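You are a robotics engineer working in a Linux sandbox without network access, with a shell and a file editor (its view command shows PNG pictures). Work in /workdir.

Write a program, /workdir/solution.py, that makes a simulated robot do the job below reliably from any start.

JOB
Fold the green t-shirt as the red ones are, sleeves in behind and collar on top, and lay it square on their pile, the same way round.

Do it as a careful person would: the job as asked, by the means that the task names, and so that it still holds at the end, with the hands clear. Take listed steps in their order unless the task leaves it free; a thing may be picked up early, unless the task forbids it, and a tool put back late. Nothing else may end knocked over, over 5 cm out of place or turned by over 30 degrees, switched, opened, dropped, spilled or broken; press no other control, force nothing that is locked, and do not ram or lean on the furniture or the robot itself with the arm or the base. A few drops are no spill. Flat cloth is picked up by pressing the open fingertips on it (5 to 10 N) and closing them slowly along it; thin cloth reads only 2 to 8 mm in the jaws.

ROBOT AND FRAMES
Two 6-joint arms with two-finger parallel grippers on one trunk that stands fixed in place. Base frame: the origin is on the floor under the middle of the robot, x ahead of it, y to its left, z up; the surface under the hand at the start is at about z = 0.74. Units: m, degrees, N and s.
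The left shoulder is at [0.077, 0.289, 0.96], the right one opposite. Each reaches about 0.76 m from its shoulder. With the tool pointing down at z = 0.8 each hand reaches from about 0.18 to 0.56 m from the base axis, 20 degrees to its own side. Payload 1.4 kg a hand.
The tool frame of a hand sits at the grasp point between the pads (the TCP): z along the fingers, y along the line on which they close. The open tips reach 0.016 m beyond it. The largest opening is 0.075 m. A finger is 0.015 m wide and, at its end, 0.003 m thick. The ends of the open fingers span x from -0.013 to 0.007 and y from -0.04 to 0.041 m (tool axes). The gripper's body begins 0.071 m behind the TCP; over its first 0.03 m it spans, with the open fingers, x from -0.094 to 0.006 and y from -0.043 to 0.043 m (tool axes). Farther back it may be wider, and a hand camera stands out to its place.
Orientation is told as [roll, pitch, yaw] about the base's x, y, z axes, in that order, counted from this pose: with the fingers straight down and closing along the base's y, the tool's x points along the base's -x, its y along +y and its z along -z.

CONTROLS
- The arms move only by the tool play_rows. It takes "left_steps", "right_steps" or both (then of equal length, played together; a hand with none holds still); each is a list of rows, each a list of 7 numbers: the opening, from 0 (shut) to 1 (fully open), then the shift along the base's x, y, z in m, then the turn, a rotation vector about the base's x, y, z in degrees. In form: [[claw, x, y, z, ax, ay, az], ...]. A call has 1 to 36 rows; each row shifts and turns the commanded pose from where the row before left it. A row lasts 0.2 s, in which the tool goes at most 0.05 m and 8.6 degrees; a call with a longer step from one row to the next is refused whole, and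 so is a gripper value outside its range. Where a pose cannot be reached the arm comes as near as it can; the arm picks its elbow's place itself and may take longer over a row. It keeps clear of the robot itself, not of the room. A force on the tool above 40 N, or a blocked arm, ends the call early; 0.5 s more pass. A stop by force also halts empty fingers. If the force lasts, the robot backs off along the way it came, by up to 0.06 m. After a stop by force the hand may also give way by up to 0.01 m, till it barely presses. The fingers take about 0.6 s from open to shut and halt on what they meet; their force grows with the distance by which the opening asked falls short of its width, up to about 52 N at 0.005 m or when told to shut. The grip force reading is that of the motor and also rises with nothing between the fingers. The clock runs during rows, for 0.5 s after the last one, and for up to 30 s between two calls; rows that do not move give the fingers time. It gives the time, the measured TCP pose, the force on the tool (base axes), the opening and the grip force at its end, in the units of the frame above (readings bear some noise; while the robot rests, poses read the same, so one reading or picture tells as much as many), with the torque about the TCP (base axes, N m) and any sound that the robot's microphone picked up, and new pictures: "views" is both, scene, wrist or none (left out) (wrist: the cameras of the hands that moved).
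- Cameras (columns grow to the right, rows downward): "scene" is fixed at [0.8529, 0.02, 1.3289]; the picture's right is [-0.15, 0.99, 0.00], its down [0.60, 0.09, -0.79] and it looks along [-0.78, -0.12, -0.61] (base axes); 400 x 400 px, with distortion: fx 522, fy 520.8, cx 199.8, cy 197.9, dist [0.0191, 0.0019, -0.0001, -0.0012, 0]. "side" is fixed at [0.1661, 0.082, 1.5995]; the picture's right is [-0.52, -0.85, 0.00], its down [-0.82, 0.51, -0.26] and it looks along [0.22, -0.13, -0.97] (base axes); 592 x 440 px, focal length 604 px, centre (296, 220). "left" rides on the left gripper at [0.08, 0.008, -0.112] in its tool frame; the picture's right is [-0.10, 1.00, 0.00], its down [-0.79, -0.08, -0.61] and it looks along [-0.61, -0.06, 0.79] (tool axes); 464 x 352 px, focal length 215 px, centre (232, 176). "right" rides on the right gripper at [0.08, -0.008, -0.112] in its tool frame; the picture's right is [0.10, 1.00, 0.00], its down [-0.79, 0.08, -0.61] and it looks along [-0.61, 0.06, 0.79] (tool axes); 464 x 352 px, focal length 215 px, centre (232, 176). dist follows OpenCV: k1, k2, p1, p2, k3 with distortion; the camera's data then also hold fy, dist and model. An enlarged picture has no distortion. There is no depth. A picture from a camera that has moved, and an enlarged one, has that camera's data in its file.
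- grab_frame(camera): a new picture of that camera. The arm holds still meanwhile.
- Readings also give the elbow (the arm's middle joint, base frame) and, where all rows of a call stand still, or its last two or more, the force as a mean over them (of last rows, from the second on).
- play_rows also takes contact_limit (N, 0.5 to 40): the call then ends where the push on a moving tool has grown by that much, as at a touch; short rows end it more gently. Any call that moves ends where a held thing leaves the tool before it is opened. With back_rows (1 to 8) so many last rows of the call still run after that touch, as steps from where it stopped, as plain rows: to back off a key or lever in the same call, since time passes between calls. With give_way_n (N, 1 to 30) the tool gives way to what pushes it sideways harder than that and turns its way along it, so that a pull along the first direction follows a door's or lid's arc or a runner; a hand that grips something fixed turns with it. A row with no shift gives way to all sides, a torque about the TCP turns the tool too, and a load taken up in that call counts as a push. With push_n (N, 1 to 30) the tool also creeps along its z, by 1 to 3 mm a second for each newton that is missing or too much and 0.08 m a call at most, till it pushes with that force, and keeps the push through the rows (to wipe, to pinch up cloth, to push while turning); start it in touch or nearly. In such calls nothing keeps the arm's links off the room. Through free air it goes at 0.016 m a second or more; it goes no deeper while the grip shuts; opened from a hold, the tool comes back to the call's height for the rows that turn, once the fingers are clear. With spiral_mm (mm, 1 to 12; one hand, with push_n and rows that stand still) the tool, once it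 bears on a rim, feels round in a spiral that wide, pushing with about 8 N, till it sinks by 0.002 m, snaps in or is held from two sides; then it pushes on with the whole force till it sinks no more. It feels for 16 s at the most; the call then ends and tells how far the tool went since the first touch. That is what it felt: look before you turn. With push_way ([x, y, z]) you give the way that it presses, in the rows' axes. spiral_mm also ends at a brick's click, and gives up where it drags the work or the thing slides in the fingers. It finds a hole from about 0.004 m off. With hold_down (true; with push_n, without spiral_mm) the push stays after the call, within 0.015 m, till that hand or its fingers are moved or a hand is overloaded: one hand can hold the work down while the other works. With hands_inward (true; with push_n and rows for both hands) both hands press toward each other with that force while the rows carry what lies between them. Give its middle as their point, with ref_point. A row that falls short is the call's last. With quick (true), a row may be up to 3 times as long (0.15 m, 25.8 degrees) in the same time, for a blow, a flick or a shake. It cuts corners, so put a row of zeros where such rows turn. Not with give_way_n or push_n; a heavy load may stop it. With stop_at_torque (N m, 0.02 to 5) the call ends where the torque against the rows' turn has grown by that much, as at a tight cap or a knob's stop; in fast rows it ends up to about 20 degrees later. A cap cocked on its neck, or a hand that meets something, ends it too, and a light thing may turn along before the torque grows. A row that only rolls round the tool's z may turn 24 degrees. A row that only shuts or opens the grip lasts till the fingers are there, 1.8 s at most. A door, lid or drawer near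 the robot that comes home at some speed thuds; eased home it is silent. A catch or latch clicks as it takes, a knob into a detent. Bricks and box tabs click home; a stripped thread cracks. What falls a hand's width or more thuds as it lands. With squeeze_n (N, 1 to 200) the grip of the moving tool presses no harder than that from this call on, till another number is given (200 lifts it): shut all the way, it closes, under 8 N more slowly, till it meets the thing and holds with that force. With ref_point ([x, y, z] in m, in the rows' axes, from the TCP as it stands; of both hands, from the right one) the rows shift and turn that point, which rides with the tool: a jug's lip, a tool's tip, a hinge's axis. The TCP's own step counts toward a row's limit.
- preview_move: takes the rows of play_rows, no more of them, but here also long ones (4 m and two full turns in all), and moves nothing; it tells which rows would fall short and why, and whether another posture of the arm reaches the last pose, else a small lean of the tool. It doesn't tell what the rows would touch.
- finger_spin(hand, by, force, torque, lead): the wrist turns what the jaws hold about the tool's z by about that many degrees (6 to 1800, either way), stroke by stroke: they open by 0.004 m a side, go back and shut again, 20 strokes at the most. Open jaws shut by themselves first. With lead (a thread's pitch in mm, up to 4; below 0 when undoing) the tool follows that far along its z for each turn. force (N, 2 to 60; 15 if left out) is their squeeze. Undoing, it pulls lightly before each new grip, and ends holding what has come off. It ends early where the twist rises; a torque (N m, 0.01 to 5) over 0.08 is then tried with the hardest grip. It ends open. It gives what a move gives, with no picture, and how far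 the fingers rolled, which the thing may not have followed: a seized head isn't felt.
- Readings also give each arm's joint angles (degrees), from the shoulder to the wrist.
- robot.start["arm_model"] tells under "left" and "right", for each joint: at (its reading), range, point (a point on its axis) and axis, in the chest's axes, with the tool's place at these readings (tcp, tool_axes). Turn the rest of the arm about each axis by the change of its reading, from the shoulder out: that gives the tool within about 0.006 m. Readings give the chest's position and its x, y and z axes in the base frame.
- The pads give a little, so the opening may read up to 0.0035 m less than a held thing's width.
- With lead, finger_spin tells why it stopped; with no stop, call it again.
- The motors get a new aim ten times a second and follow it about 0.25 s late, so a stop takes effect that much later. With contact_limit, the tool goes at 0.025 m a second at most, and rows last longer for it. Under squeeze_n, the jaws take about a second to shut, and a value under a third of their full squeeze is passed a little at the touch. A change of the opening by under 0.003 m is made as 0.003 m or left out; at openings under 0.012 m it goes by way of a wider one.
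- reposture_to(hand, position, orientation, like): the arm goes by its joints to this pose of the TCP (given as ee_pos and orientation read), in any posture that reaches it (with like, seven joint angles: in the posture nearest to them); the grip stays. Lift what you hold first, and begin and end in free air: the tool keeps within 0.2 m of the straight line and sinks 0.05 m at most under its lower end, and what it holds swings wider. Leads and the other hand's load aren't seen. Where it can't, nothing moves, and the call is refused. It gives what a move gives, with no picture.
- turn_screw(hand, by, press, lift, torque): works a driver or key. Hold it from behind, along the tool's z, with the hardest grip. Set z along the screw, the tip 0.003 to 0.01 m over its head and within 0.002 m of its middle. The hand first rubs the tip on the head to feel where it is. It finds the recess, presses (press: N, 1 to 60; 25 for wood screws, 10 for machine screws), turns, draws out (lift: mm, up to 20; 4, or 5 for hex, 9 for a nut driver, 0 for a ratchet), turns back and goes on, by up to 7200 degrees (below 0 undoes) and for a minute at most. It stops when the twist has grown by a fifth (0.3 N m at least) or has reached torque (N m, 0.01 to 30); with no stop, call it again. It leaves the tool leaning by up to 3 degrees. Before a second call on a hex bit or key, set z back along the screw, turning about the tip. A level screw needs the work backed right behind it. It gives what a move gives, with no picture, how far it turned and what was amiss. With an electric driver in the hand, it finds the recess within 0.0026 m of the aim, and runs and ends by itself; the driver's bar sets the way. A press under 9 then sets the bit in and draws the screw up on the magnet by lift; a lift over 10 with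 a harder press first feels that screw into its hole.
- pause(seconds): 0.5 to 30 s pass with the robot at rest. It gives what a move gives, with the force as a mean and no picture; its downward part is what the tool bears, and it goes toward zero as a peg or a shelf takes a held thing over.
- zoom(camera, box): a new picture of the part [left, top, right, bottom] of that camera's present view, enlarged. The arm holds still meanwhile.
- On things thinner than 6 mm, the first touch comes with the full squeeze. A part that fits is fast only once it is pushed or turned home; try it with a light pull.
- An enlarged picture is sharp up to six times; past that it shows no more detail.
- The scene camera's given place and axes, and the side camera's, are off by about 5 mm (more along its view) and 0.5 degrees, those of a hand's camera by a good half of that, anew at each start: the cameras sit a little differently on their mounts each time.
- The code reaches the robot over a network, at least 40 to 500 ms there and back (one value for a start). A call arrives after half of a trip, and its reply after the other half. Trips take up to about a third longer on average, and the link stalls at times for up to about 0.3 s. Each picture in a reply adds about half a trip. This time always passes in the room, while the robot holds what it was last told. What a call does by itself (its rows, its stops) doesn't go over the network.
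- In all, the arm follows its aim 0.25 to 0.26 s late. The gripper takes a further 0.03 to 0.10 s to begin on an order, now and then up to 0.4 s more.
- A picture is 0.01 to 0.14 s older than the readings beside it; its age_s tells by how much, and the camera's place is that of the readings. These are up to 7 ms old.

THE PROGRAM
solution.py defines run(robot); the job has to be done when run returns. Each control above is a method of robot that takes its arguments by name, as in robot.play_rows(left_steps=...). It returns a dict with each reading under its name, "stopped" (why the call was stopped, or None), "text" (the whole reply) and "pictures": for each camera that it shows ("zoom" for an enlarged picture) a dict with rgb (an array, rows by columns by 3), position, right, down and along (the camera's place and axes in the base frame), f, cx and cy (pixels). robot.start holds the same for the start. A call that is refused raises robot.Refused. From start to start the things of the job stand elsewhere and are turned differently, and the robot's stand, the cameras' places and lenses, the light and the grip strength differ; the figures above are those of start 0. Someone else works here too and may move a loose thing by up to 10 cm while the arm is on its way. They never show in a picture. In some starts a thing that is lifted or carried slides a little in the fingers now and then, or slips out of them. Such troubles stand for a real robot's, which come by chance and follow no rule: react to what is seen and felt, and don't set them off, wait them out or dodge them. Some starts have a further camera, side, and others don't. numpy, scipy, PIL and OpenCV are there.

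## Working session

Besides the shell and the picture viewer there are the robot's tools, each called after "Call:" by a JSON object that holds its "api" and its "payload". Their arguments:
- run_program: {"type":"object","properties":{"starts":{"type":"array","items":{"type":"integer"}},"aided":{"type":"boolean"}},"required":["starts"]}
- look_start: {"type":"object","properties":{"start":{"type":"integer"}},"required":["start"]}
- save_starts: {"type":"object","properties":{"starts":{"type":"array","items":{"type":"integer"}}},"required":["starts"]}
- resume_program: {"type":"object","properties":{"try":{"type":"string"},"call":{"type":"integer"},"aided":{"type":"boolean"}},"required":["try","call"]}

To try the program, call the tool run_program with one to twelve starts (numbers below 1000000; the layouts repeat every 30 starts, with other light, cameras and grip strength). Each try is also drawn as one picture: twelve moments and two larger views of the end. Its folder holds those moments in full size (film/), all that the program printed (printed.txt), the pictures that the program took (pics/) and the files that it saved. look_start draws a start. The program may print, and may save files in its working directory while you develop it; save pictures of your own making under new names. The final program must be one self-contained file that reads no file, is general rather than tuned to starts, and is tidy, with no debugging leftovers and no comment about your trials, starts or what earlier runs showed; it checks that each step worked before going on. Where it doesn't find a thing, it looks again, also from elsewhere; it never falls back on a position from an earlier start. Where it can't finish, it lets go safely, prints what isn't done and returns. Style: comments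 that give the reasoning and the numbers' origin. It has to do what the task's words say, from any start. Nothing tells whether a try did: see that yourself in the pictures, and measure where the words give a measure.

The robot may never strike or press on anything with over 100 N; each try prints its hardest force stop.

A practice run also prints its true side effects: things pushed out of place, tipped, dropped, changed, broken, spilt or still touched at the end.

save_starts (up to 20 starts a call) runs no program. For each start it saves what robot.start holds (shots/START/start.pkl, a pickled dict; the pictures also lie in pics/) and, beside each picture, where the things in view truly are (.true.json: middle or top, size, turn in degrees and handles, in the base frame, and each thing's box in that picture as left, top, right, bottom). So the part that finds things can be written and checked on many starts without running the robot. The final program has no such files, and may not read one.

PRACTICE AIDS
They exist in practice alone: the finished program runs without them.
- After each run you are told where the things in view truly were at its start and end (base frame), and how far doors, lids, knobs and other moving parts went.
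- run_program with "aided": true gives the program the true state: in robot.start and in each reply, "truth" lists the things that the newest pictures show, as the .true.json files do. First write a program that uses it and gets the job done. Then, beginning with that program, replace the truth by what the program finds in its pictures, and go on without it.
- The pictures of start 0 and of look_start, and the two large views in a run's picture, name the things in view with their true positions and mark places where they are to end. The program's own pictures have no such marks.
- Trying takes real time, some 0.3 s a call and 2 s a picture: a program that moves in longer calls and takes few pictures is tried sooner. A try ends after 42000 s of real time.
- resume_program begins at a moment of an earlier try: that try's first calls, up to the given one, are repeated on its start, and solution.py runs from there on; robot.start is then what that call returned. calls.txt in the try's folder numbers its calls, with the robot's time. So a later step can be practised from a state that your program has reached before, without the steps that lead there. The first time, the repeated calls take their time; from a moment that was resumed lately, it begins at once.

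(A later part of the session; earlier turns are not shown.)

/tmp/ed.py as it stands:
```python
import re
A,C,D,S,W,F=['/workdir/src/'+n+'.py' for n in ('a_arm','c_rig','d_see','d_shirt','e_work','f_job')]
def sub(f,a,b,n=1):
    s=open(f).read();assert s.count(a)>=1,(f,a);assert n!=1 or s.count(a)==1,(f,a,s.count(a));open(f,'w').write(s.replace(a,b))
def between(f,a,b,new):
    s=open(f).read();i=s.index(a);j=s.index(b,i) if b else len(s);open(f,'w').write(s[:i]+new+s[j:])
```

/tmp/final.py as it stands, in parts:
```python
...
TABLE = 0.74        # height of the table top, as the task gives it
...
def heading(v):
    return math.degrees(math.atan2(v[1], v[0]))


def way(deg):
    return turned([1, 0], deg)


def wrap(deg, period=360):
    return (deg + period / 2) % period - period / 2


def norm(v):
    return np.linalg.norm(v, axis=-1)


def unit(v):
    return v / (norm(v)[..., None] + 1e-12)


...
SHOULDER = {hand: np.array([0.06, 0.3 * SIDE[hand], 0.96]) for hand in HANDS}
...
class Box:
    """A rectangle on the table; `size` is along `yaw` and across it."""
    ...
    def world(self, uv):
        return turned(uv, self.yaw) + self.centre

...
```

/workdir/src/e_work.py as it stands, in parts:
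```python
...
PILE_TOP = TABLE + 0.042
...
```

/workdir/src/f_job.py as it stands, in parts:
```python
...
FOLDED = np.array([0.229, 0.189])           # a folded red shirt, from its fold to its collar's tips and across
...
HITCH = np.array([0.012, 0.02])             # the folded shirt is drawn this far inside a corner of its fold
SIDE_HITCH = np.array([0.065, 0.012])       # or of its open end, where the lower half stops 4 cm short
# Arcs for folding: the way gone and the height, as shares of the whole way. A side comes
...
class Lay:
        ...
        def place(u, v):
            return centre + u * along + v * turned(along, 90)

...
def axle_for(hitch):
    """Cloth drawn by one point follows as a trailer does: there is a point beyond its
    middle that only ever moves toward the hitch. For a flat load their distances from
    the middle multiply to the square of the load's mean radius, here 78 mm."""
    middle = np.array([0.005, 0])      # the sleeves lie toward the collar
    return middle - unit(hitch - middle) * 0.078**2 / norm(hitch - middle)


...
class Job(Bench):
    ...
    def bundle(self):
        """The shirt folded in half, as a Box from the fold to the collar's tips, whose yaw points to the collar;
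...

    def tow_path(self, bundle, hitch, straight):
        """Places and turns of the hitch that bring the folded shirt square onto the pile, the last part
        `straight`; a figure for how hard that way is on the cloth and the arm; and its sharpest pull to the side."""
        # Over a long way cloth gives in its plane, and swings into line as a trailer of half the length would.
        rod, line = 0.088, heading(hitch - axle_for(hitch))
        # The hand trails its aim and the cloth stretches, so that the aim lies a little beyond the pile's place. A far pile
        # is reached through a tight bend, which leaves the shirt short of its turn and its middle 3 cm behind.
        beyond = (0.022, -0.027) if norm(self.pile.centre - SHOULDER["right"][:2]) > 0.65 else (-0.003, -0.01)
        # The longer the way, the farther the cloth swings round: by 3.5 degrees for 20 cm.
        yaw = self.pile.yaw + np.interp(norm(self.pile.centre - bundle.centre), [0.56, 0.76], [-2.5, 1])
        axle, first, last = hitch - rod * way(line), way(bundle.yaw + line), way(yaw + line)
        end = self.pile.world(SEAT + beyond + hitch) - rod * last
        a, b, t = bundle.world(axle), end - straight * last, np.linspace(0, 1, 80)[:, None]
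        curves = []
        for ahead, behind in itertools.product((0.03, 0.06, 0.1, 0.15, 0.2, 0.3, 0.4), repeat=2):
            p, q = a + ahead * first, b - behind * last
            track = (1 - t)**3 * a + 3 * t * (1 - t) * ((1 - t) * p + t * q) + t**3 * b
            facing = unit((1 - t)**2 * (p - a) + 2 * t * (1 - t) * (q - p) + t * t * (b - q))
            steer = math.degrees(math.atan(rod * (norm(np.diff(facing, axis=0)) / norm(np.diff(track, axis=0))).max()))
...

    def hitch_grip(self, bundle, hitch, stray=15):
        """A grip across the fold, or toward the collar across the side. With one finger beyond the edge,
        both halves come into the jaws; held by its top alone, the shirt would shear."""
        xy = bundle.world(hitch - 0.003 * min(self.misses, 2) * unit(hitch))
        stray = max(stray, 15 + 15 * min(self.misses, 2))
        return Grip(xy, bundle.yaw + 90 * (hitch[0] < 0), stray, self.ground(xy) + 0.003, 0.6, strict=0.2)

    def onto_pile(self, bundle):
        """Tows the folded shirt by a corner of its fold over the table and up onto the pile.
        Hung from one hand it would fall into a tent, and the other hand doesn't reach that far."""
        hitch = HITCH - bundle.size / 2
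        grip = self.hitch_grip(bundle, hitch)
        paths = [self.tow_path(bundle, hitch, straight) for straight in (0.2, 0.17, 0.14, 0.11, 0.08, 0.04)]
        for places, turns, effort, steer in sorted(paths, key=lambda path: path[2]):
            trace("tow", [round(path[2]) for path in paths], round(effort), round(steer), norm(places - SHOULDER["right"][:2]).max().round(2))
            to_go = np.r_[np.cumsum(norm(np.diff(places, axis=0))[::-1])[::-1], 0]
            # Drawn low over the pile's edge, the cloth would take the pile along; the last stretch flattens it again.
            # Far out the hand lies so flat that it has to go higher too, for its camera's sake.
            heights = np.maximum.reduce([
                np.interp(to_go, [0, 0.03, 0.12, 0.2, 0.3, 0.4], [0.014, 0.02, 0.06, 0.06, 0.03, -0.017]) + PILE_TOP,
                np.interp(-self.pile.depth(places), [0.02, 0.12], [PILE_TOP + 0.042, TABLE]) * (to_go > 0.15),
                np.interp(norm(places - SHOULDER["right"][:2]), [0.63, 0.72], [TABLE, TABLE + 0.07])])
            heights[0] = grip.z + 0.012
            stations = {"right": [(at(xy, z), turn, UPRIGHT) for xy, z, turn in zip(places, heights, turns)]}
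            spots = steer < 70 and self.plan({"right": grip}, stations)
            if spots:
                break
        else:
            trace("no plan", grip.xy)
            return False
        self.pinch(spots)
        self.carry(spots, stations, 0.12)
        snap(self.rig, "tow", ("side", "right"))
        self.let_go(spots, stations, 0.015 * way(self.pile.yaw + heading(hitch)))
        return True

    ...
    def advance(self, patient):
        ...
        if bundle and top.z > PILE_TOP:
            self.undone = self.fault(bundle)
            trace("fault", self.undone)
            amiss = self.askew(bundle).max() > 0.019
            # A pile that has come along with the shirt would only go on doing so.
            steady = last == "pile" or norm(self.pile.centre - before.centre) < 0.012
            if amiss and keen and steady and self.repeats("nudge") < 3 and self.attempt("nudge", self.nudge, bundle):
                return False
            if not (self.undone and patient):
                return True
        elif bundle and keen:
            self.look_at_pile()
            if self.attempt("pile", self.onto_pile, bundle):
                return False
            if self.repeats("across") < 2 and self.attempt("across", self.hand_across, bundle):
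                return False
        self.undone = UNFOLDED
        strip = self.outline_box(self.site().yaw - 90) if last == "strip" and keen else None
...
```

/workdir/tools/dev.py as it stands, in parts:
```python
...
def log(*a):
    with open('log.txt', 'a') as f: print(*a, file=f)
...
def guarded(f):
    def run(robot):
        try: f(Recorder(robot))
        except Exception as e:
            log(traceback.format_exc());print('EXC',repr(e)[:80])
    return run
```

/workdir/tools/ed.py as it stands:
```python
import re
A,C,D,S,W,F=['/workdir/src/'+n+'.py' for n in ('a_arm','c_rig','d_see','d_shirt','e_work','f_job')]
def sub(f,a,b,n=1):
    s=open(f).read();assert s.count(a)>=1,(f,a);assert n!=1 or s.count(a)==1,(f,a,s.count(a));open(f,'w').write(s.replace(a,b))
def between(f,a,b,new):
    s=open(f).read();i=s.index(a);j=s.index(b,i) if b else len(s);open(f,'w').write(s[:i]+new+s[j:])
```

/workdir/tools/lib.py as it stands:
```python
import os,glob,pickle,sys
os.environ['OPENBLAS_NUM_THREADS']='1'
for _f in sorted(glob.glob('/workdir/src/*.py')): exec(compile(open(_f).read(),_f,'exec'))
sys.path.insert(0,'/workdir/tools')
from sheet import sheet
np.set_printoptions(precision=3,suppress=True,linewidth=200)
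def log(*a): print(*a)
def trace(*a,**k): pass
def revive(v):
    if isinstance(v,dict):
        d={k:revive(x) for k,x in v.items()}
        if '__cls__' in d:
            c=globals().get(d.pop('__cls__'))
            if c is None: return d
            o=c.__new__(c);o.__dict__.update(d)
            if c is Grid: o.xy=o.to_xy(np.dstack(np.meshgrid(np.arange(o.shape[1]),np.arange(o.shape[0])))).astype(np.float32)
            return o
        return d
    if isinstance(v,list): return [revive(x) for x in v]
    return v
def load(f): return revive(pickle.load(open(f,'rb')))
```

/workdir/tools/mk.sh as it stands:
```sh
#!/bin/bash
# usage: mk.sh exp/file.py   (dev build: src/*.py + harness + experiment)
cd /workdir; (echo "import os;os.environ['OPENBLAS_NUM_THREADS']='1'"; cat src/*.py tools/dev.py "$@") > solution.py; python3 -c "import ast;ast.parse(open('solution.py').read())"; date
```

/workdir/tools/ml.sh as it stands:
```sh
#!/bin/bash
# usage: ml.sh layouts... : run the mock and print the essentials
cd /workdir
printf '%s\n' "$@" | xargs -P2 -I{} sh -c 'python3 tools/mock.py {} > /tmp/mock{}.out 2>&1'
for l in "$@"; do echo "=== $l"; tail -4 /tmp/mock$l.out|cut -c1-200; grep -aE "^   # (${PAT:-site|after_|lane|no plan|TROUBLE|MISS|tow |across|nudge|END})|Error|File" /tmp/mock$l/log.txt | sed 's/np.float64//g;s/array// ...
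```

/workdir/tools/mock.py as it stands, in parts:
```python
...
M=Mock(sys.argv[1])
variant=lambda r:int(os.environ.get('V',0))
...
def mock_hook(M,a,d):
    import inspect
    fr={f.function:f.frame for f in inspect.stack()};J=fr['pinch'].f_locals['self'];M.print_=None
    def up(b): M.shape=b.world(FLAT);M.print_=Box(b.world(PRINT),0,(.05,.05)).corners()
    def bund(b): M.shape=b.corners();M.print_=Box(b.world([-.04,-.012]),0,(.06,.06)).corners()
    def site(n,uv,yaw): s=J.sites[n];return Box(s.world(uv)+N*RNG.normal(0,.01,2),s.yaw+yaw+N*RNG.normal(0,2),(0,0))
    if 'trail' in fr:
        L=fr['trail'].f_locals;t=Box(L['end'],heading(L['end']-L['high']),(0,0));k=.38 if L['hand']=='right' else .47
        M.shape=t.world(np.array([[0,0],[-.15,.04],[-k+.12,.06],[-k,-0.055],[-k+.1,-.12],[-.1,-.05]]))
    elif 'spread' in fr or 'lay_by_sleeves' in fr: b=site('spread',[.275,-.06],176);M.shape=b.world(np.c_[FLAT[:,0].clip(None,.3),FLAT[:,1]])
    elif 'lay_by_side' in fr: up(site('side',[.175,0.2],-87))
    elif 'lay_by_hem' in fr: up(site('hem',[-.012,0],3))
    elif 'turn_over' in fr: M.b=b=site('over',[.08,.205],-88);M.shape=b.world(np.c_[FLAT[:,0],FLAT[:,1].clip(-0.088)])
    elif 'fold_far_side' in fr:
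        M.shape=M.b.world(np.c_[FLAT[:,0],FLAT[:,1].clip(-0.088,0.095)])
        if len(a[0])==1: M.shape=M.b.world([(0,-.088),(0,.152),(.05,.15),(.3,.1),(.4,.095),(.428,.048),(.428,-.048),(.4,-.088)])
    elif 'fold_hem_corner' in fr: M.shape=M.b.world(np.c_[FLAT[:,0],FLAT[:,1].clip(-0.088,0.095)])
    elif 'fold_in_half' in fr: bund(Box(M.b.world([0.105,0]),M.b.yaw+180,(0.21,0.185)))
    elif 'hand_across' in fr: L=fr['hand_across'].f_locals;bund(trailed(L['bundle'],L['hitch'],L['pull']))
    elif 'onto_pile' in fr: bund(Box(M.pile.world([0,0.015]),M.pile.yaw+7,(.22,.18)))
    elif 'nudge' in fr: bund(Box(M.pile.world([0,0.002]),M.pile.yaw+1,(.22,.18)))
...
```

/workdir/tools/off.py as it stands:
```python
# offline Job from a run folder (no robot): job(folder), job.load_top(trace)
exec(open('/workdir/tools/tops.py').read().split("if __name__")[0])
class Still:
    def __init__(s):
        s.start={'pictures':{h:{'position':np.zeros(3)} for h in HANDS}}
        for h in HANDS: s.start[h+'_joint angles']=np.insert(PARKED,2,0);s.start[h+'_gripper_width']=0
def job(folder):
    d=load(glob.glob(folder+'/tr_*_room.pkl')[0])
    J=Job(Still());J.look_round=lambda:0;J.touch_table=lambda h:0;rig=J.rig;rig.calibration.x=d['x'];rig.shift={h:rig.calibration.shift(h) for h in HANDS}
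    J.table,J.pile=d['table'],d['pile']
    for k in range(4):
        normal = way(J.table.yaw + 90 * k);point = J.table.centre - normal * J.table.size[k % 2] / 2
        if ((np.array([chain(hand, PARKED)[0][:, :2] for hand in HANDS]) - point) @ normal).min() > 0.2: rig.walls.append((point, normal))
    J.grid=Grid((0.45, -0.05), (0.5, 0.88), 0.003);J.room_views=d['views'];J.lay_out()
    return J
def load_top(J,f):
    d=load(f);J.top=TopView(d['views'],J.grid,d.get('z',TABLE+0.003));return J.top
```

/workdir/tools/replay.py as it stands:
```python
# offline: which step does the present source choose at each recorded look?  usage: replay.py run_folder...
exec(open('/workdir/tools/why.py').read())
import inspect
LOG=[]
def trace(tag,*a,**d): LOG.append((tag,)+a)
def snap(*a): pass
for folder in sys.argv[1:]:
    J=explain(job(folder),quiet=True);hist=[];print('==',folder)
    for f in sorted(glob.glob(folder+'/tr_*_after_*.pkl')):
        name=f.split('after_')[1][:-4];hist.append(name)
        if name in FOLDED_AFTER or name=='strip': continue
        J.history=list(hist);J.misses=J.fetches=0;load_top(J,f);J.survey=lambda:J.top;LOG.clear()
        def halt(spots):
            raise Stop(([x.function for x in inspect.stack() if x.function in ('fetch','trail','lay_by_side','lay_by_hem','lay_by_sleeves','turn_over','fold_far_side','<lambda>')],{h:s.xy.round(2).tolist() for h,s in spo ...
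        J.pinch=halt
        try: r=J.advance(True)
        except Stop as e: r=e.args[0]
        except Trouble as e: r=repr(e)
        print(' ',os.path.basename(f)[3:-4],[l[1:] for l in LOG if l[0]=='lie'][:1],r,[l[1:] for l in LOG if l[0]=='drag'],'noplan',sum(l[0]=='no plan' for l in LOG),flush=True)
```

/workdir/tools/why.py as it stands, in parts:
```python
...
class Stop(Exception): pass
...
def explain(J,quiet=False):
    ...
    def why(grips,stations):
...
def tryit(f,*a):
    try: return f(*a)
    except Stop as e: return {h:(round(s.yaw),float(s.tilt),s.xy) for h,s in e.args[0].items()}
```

View /workdir/v/a.png

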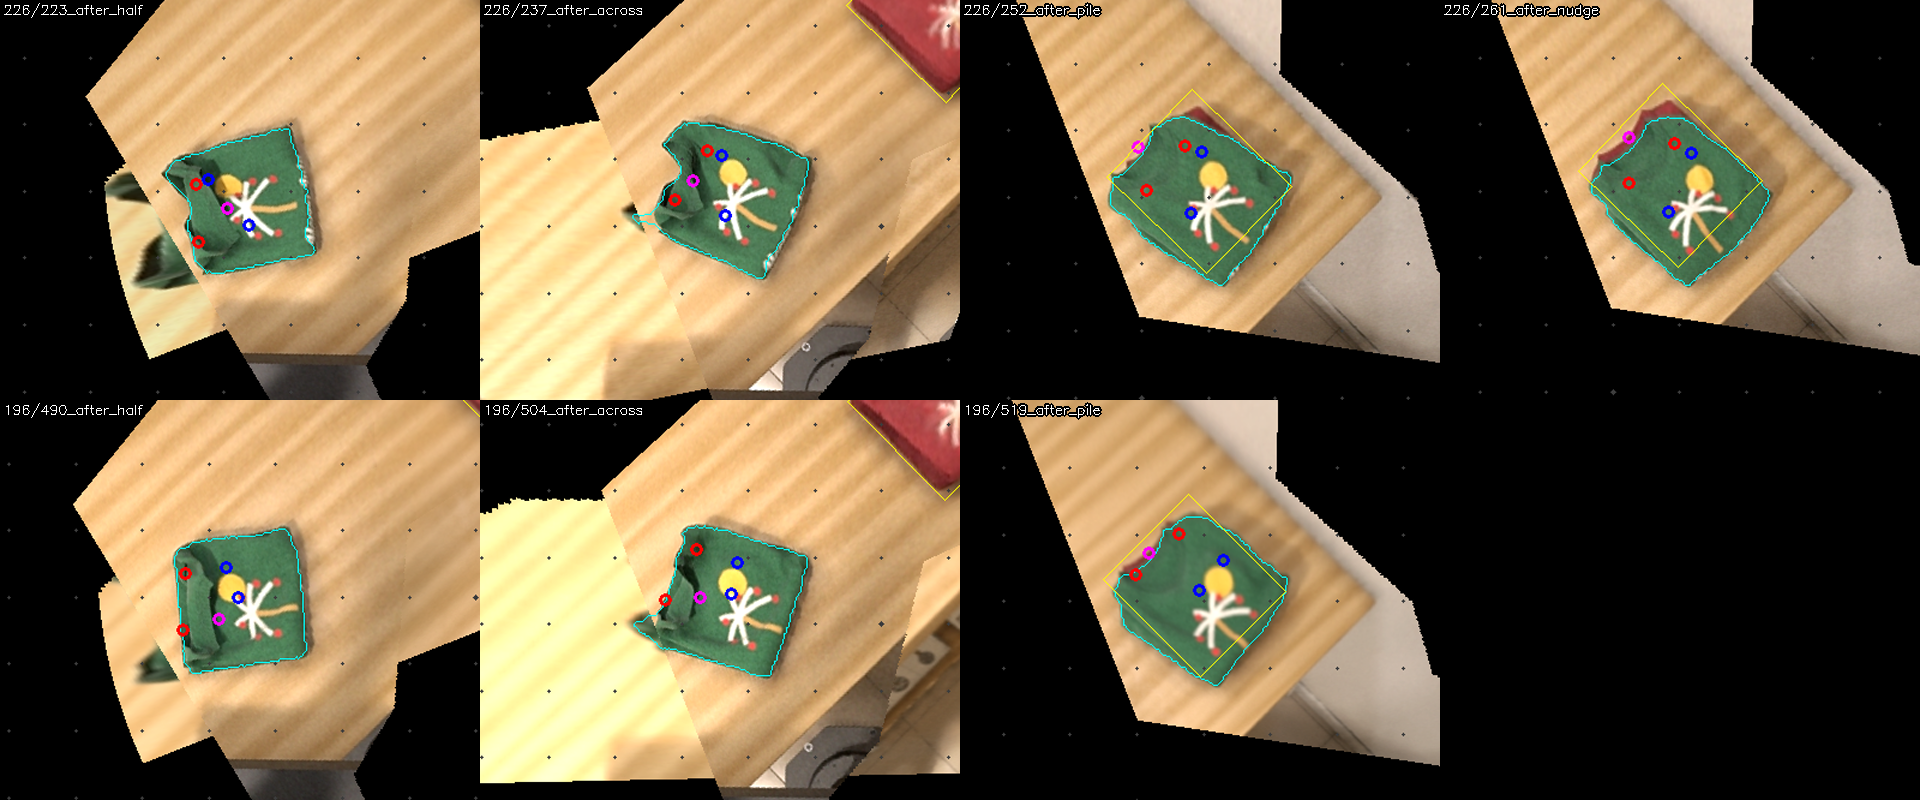

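```bash
cd /workdir; cat > /tmp/t.py <<'E'
exec(open('/workdir/tools/why.py').read())
def sim(places,yaw0,line,rod=0.088):
    axle=places[0]-rod*way(yaw0+line)
    for a,b in zip(places,places[1:]):
        for t in np.linspace(0,1,12)[1:]:
            p=a+(b-a)*t;axle=p-rod*unit(p-axle)
    return heading(places[-1]-axle)-line
import inspect,textwrap
src=open('/workdir/src/f_job.py').read();src=textwrap.dedent(src[src.index('    def tow_path'):src.index('    def hitch_grip')])
for f,c,y,sz,pc,py in [('030_start226',[0.445,0.227],70.7,[.193,.186],[0.724,-0.086],45.8),('028_start136',[0.472,0.204],73.8,[.223,.19],[0.722,-0.089],46.7),('027_start85',[0.46,0.21],72,[.2,.19],[0.795,-0.157],45.8)]:
  J=explain(job('runs/'+f));J.pile=Box(pc,py,(.208,.182));J.rig.block=J.pile,PILE_TOP
  b=Box(c,y,sz);tips=FOLDED[0]-sz[0];b=Box(b.world([tips/2,0]),y,b.size+[tips,0]);hitch=HITCH-b.size/2;line=heading(hitch-axle_for(hitch))
  for hook in (0,15,25,35):
    s2=src.replace("axle, first, last = hitch - rod * way(line), way(bundle.yaw + line), way(yaw + line)",f"axle, first, last = hitch - rod * way(line), way(bundle.yaw + line), way(yaw + line - {hook})")
    ns=dict(globals());exec(s2,ns);Job.tow_path=ns['tow_path']
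    for s in (0.11,0.08,0.04):
        pl,tu,ef,st=J.tow_path(b,hitch,s);print(f,hook,s,round(ef),round(st),'sim yaw err',[round(wrap(sim(pl,y,line,r)-py),1) for r in (.088,.12)],norm(pl-SHOULDER['right'][:2]).round(2)[-9:], 'turns',tu.round()[-9:])
    print(tryit(J.onto_pile,b))
E
python3 /tmp/t.py; sed -n 40,92p src/c_rig.py
```

```text
030_start226 0 0.11 101 52 sim yaw err [6.5, 12.6] [0.75 0.75 0.75 0.75 0.74 0.73 0.71 0.7  0.69] turns [ 47.  32.  13. -10. -26. -27. -27. -27. -27.]
030_start226 0 0.08 93 47 sim yaw err [5.9, 12.4] [0.75 0.75 0.75 0.75 0.75 0.73 0.71 0.7  0.69] turns [ 47.  36.  22.   3. -16. -26. -27. -27. -27.]
030_start226 0 0.04 83 42 sim yaw err [4.2, 11.6] [0.75 0.75 0.75 0.75 0.75 0.74 0.72 0.7  0.69] turns [ 48.  42.  32.  19.   4. -11. -22. -27. -27.]
   fail right [0.486 0.123] depth 0.186 spots 1 ..........X........ 
   fail right [0.486 0.123] depth 0.186 spots 1 ...........X........ 
   fail right [0.486 0.123] depth 0.186 spots 1 ...........X........ 
{'right': (-4, 37.0, array([0.486, 0.123]))}
030_start226 15 0.11 130 66 sim yaw err [2.3, 9.7] [0.75 0.75 0.75 0.75 0.75 0.74 0.72 0.71 0.69] turns [ 53.  48.  39.  24.  -3. -42. -42. -42. -42.]
030_start226 15 0.08 121 57 sim yaw err [1.1, 9.2] [0.75 0.75 0.75 0.75 0.75 0.75 0.73 0.71 0.69] turns [ 55.  48.  37.  21.  -6. -40. -42. -42. -42.]
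030_start226 15 0.04 109 52 sim yaw err [-0.2, 8.7] [0.75 0.75 0.75 0.75 0.75 0.75 0.73 0.71 0.69] turns [ 51.  45.  37.  25.   8. -19. -37. -42. -42.]
   fail right [0.486 0.123] depth 0.186 spots 1 ..........X....XX... 
   fail right [0.486 0.123] depth 0.186 spots 1 ..........X....X.... 
   fail right [0.486 0.123] depth 0.186 spots 1 ...............X.... 
{'right': (-4, 37.0, array([0.486, 0.123]))}
030_start226 25 0.11 142 68 sim yaw err [0.7, 8.7] [0.75 0.75 0.75 0.75 0.75 0.75 0.73 0.71 0.69] turns [ 54.  50.  44.  34.  14. -52. -52. -52. -52.]
030_start226 25 0.08 134 67 sim yaw err [-1.6, 7.4] [0.75 0.75 0.75 0.75 0.75 0.75 0.73 0.71 0.69] turns [ 51.  48.  43.  35.  20. -10. -52. -52. -52.]
030_start226 25 0.04 123 65 sim yaw err [-3.0, 6.9] [0.75 0.75 0.75 0.75 0.75 0.75 0.74 0.71 0.69] turns [ 46.  43.  39.  32.  21.   2. -43. -52. -52.]
   fail right [0.486 0.123] depth 0.186 spots 1 ..........XX...X.... 
   fail right [0.486 0.123] depth 0.186 spots 1 ..........X....XX... 
   fail right [0.486 0.123] depth 0.186 spots 1 ..........X......... 
   fail right [0.486 0.123] depth 0.186 spots 1 ..........X....X.... 
False
030_start226 35 0.11 154 72 sim yaw err [-1.4, 7.5] [0.75 0.75 0.75 0.75 0.75 0.75 0.73 0.71 0.69] turns [ 52.  49.  44.  34.  15. -55. -62. -62. -62.]
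030_start226 35 0.08 145 70 sim yaw err [-3.5, 6.4] [0.75 0.75 0.75 0.75 0.75 0.75 0.74 0.71 0.69] turns [ 49.  46.  42.  34.  20. -20. -62. -62. -62.]
030_start226 35 0.04 133 67 sim yaw err [-5.0, 5.9] [0.75 0.75 0.75 0.75 0.75 0.75 0.74 0.72 0.69] turns [ 45.  43.  40.  35.  25.   8. -52. -62. -62.]
   fail right [0.486 0.123] depth 0.186 spots 1 ..........X......... 
False
028_start136 0 0.11 104 60 sim yaw err [5.8, 11.8] [0.75 0.75 0.75 0.75 0.74 0.72 0.71 0.7  0.69] turns [ 44.  32.  16.  -7. -28. -30. -30. -30. -30.]
028_start136 0 0.08 97 55 sim yaw err [5.5, 12.4] [0.75 0.75 0.75 0.75 0.75 0.73 0.71 0.7  0.69] turns [ 52.  44.  31.  13. -12. -27. -30. -30. -30.]
028_start136 0 0.04 86 45 sim yaw err [3.8, 11.2] [0.75 0.75 0.75 0.75 0.75 0.74 0.72 0.7  0.69] turns [ 49.  40.  29.  15.  -2. -16. -25. -30. -30.]
   fail right [0.516 0.088] depth 0.175 spots 1 .............X.... 
   fail right [0.516 0.088] depth 0.175 spots 1 ........X......... 
{'right': (-1, 34.0, array([0.516, 0.088]))}
028_start136 15 0.11 128 65 sim yaw err [1.3, 8.8] [0.75 0.75 0.75 0.75 0.75 0.74 0.72 0.71 0.69] turns [ 52.  46.  35.  17. -18. -45. -45. -45. -45.]
028_start136 15 0.08 121 63 sim yaw err [0.0, 8.2] [0.75 0.75 0.75 0.75 0.75 0.75 0.73 0.71 0.69] turns [ 51.  46.  39.  26.   6. -39. -45. -45. -45.]
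028_start136 15 0.04 111 61 sim yaw err [-1.5, 7.6] [0.75 0.75 0.75 0.75 0.75 0.75 0.73 0.71 0.69] turns [ 45.  42.  36.  27.  13. -10. -36. -45. -45.]
   fail right [0.516 0.088] depth 0.175 spots 1 ..............X... 
{'right': (-1, 34.0, array([0.516, 0.088]))}
028_start136 25 0.11 142 68 sim yaw err [-0.1, 8.0] [0.75 0.75 0.75 0.75 0.75 0.74 0.73 0.71 0.69] turns [ 53.  50.  43.  31.   9. -55. -55. -55. -55.]
028_start136 25 0.08 133 66 sim yaw err [-2.2, 6.9] [0.75 0.75 0.75 0.75 0.75 0.75 0.73 0.71 0.69] turns [ 51.  48.  44.  35.  21.  -8. -55. -55. -55.]
028_start136 25 0.04 122 63 sim yaw err [-3.6, 6.3] [0.75 0.75 0.75 0.75 0.75 0.75 0.74 0.71 0.69] turns [ 45.  42.  37.  29.  17.  -5. -47. -55. -55.]
   fail right [0.516 0.088] depth 0.175 spots 1 .........X....X.... 
   fail right [0.516 0.088] depth 0.175 spots 1 ..............X... 
{'right': (-1, 34.0, array([0.516, 0.088]))}
028_start136 35 0.11 155 72 sim yaw err [-2.1, 6.8] [0.75 0.75 0.75 0.75 0.75 0.75 0.73 0.71 0.69] turns [ 52.  50.  45.  35.  16. -54. -65. -65. -65.]
028_start136 35 0.08 146 70 sim yaw err [-4.0, 5.9] [0.75 0.75 0.75 0.75 0.75 0.75 0.74 0.72 0.69] turns [ 49.  47.  43.  35.  21. -10. -65. -65. -65.]
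028_start136 35 0.04 133 67 sim yaw err [-5.5, 5.3] [0.75 0.75 0.75 0.75 0.75 0.75 0.74 0.72 0.69] turns [ 44.  42.  39.  33.  23.   4. -56. -65. -65.]
   fail right [0.516 0.088] depth 0.175 spots 1 .........X....X.... 
False
027_start85 0 0.11 108 45 sim yaw err [18.6, 21.9] [0.75 0.75 0.75 0.75 0.75 0.75 0.75 0.75 0.75] turns [ 42.  31.  16.  -2. -21. -29. -29. -29. -29.]
027_start85 0 0.08 103 44 sim yaw err [18.5, 22.0] [0.75 0.75 0.75 0.75 0.75 0.75 0.75 0.75 0.75] turns [ 43.  35.  24.  10.  -7. -23. -29. -29. -29.]
027_start85 0 0.04 99 42 sim yaw err [18.7, 22.4] [0.75 0.75 0.75 0.75 0.75 0.75 0.75 0.75 0.75] turns [ 43.  39.  32.  22.  11.  -4. -19. -29. -29.]
{'right': (-3, 37.0, array([0.504, 0.103]))}
027_start85 15 0.11 140 55 sim yaw err [18.5, 21.8] [0.75 0.75 0.75 0.75 0.75 0.75 0.75 0.75 0.75] turns [ 51.  44.  32.  15. -11. -44. -44. -44. -44.]
027_start85 15 0.08 132 53 sim yaw err [18.5, 21.9] [0.75 0.75 0.75 0.75 0.75 0.75 0.75 0.75 0.75] turns [ 49.  44.  35.  23.   5. -23. -44. -44. -44.]
027_start85 15 0.04 123 49 sim yaw err [18.6, 22.3] [0.75 0.75 0.75 0.75 0.75 0.75 0.75 0.75 0.75] turns [ 47.  44.  39.  31.  19.   3. -21. -44. -44.]
{'right': (-3, 37.0, array([0.504, 0.103]))}
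027_start85 25 0.11 159 62 sim yaw err [18.5, 21.8] [0.75 0.75 0.75 0.75 0.75 0.75 0.75 0.75 0.75] turns [ 53.  49.  42.  30.  11. -34. -54. -54. -54.]
027_start85 25 0.08 150 59 sim yaw err [18.5, 22.0] [0.75 0.75 0.75 0.75 0.75 0.75 0.75 0.75 0.75] turns [ 51.  49.  44.  36.  22.  -0. -52. -54. -54.]
027_start85 25 0.04 139 56 sim yaw err [18.6, 22.3] [0.75 0.75 0.75 0.75 0.75 0.75 0.75 0.75 0.75] turns [ 47.  46.  42.  36.  27.  13. -11. -54. -54.]
{'right': (-3, 37.0, array([0.504, 0.103]))}
027_start85 35 0.11 173 71 sim yaw err [18.3, 21.7] [0.75 0.75 0.75 0.75 0.75 0.75 0.75 0.75 0.75] turns [ 48.  46.  43.  37.  26.   4. -64. -64. -64.]
027_start85 35 0.08 165 69 sim yaw err [18.4, 21.9] [0.75 0.75 0.75 0.75 0.75 0.75 0.75 0.75 0.75] turns [ 45.  44.  41.  37.  29.  15. -22. -64. -64.]
027_start85 35 0.04 154 67 sim yaw err [18.7, 22.3] [0.75 0.75 0.75 0.75 0.75 0.75 0.75 0.75 0.75] turns [ 42.  41.  40.  37.  32.  23.   8. -48. -64.]
{'right': (-3, 37.0, array([0.504, 0.103]))}
        """Shut fingers read 0 with nothing between them, and 1 mm or more with a single hem."""
        return self.grip[hand] == 0 and self.width(hand) > 0.0006

    def pose(self, hand, q=None):
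        q = self.posture(hand) if q is None else q
        p, R = forward(hand, q + self.calibration.offset(hand, q))
        return p + R @ TIP + self.shift[hand], R

    def tip(self, hand, q=None):
        return self.pose(hand, q)[0]

    def allowed(self, hand, q):
        """Inside the joints' ranges, short of the straight elbow (where small steps
        swing the joints), off the robot's own platform, the table and the pile, and 3 cm off the walls."""
        if (q < LOW + 2.5).any() or (q > HIGH - 2.5).any() or q[2] < 33:
            return False
        centres, radii = body(hand, q)
        beyond = (np.c_[centres[:, 0], centres[:, 2], np.abs(centres[:, 1])] - PLATFORM)[:len(PLATFORM_MARGINS)]
        beyond[8, 1] += 0.06    # the camera is let closer to the platform's top
        if (norm(beyond.clip(0)) + beyond.max(1).clip(None, 0) < PLATFORM_MARGINS).any():
            return False
        if (centres[3:, 2] - radii[3:]).min() < min(TABLE, centres[0, 2]):
            return False
        if self.block and ((self.block[0].depth(centres) > -radii) & (centres[:, 2] - radii < self.block[1]))[3:].any():
            return False
        return self.off_walls(centres, radii) > 0.03

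    def off_walls(self, centres, radii):
        return min((((centres[:, :2] - point) @ normal - radii).min() for point, normal in self.walls), default=1)

    def solve(self, hand, p, R, bend=0):
        """The posture for a true pose, with the elbow at `bend` or more; or None."""
        q = inverse(hand, p - R @ TIP - self.shift[hand], R)
        if q is None:
            return None
        q = q - self.calibration.offset(hand, q)
        return q if q[2] >= bend and self.allowed(hand, q) else None

    def least_tilt(self, hand, p, axes, least, most, bend=0):
        """The least tilt for which `axes(tilt)` can be had at p, with its posture."""
        step = 8
        for tilt in np.r_[np.arange(least, most, step), most]:
            q = self.solve(hand, p, axes(tilt), bend)
            if q is not None:
                while tilt > least and step > 1:
                    step /= 2
                    less = self.solve(hand, p, axes(tilt - step), bend)
                    tilt, q = (tilt, q) if less is None else (tilt - step, less)
                return tilt, q
        return None, None

    def reach(self, hand, p, yaw, lean=(0, 0)):
        """A posture for carrying, or None. `yaw` and `lean` are kept as far as the arm allows:
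```

```bash
cd /workdir; grep -ah "# tow " runs/0{28,29,30}_start*/log.txt | awk '{print $NF}' | sort | uniq -c; for r in runs/0{28,29,30}_start*; do n=${r##*start}; echo -n "L$((n%30)):$(grep -a '# tow ' $r/log.txt | tail -1 | awk '{print $NF}') "; done; echo
cat > /tmp/e1.py <<'E'
exec(open('/workdir/tools/ed.py').read())
sub(F,'''        # The hand trails its aim and the cloth stretches, so that the aim lies a little beyond the pile's place. A far pile
        # is reached through a tight bend, which leaves the shirt short of its turn and its middle 3 cm behind.
        beyond = (0.022, -0.027) if norm(self.pile.centre - SHOULDER["right"][:2]) > 0.65 else (-0.003, -0.01)
        # The longer the way, the farther the cloth swings round: by 3.5 degrees for 20 cm.
        yaw = self.pile.yaw + np.interp(norm(self.pile.centre - bundle.centre), [0.56, 0.76], [-2.5, 1])
''','''        # The hand trails its aim and the cloth stretches, so that the aim lies a little beyond the pile's place; at a
        # far pile, where the hand lies flat, 3 cm. There the way can't swing out enough, and ends in a hook instead.
        beyond, hook = ((0.022, -0.027), HOOK) if self.pile_distance() > 0.65 else ((-0.003, -0.01), 0)
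        # The longer the way, the farther the cloth swings round: by 3.5 degrees for 20 cm.
        yaw = self.pile.yaw - hook + np.interp(norm(self.pile.centre - bundle.centre), [0.56, 0.76], [-2.5, 1])
''')
sub(F,'''    def tow_path(self''','''    def pile_distance(self):
        return norm(self.pile.centre - SHOULDER["right"][:2])

    def tow_path(self''')
sub(F,"[0.63, 0.72], [TABLE, TABLE + 0.07])","[0.63, 0.72, 0.75], TABLE + np.array([0, 0.07, 0.105]))")
sub(F,'''            if not (self.undone and patient):
''','''            # Beyond 0.71 m the hand wouldn't get any farther a second time.
            if not (self.undone and patient and self.pile_distance() < 0.71):
''')
sub(F,"SIDE_HITCH =","HOOK = 25\nSIDE_HITCH =")
E
python3 /tmp/e1.py; cat > /tmp/t.py <<'E'
exec(open('/workdir/tools/why.py').read())
def sim(places,yaw0,line,rod=0.088):
    axle=places[0]-rod*way(yaw0+line)
    for a,b in zip(places,places[1:]):
        for t in np.linspace(0,1,12)[1:]:
            p=a+(b-a)*t;axle=p-rod*unit(p-axle)
    return heading(places[-1]-axle)-line
def trace(*a,**k):
    if a[0]=='tow': print('   ',*a)
for f,c,y,sz,pc,py in [('030_start226',[0.445,0.227],70.7,[.193,.186],[0.724,-0.086],45.8),('029_start196',[0.437,0.227],72,[.187,.192],[0.723,-0.086],45),('028_start136',[0.472,0.204],73.8,[.223,.19],[0.722,-0.089],46.7),('027_start106',[0.474,0.199],70.1,[.205,.2],[0.729,-0.084],45),('027_start85',[0.46,0.21],72,[.2,.19],[0.795,-0.157],45.8)]:
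  J=explain(job('runs/'+f));J.pile=Box(pc,py,(.208,.182));J.rig.block=J.pile,PILE_TOP
  b=Box(c,y,sz);tips=FOLDED[0]-sz[0];b=Box(b.world([tips/2,0]),y,b.size+[tips,0]);hitch=HITCH-b.size/2;line=heading(hitch-axle_for(hitch))
  for HOOK in (15,25):
    pl,tu,ef,st=J.tow_path(b,hitch,.04);print(f,HOOK,round(ef),round(st),'sim yaw err',[round(wrap(sim(pl,y,line,r)-py),1) for r in (.088,.12)])
    print(tryit(J.onto_pile,b))
E
python3 /tmp/t.py
```

```text
      1 0.51
      1 0.52
      6 0.54
      3 0.55
      1 0.56
      2 0.57
      2 0.58
      5 0.59
      4 0.6
      1 0.61
      2 0.62
      2 0.63
      2 0.64
      2 0.65
      1 0.67
      2 0.68
     32 0.75
L16:0.75 L24:0.55 L26:0.54 L28:0.58 L0:0.6 L1:0.51 L3:0.57 L5:0.54 L10: L12:0.59 L16:0.75 L10: L0:0.58 L1:0.54 L2:0.68 L3:0.57 L7:0.59 L8:0.62 L12:0.6 L16:0.75 L22:0.54 L29:0.59 L10: L10:0.52 L4:0.55 L6:0.54 L11:0.56 L13:0.61 L14:0.65 L17:0.65 L19:0.55 L23:0.62 L27:0.64 L2:0.68 L16:0.75 L2:0.67 
030_start226 15 109 52 sim yaw err [-0.2, 8.7]
    tow [151, 144, 137, 130, 121, 109] 109 52 0.75
{'right': (-4, 37.0, array([0.486, 0.123]))}
030_start226 25 123 65 sim yaw err [-3.0, 6.9]
    tow [168, 159, 150, 142, 134, 123] 123 65 0.75
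{'right': (-4, 37.0, array([0.486, 0.123]))}
029_start196 15 107 52 sim yaw err [-0.9, 8.0]
    tow [150, 142, 135, 128, 119, 107] 107 52 0.75
{'right': (-3, 37.0, array([0.484, 0.126]))}
029_start196 25 122 64 sim yaw err [-3.8, 6.2]
    tow [166, 157, 149, 140, 132, 122] 122 64 0.75
{'right': (-3, 37.0, array([0.484, 0.126]))}
028_start136 15 111 61 sim yaw err [-1.5, 7.6]
    tow [152, 143, 135, 128, 121, 111] 111 61 0.75
{'right': (-1, 34.0, array([0.516, 0.088]))}
028_start136 25 122 63 sim yaw err [-3.6, 6.3]
    tow [169, 160, 151, 142, 133, 122] 122 63 0.75
{'right': (-1, 34.0, array([0.516, 0.088]))}
027_start106 15 114 55 sim yaw err [1.6, 10.2]
    tow [155, 146, 138, 131, 124, 114] 114 55 0.75
{'right': (-5, 34.0, array([0.518, 0.087]))}
027_start106 25 125 64 sim yaw err [-1.1, 8.5]
    tow [171, 163, 154, 145, 136, 125] 125 64 0.75
{'right': (-5, 34.0, array([0.518, 0.087]))}
027_start85 15 123 49 sim yaw err [18.6, 22.3]
    tow [163, 155, 148, 140, 132, 123] 123 49 0.75
{'right': (-3, 37.0, array([0.504, 0.103]))}
027_start85 25 139 56 sim yaw err [18.6, 22.3]
    tow [182, 175, 167, 159, 150, 139] 139 56 0.75
{'right': (-3, 37.0, array([0.504, 0.103]))}
```

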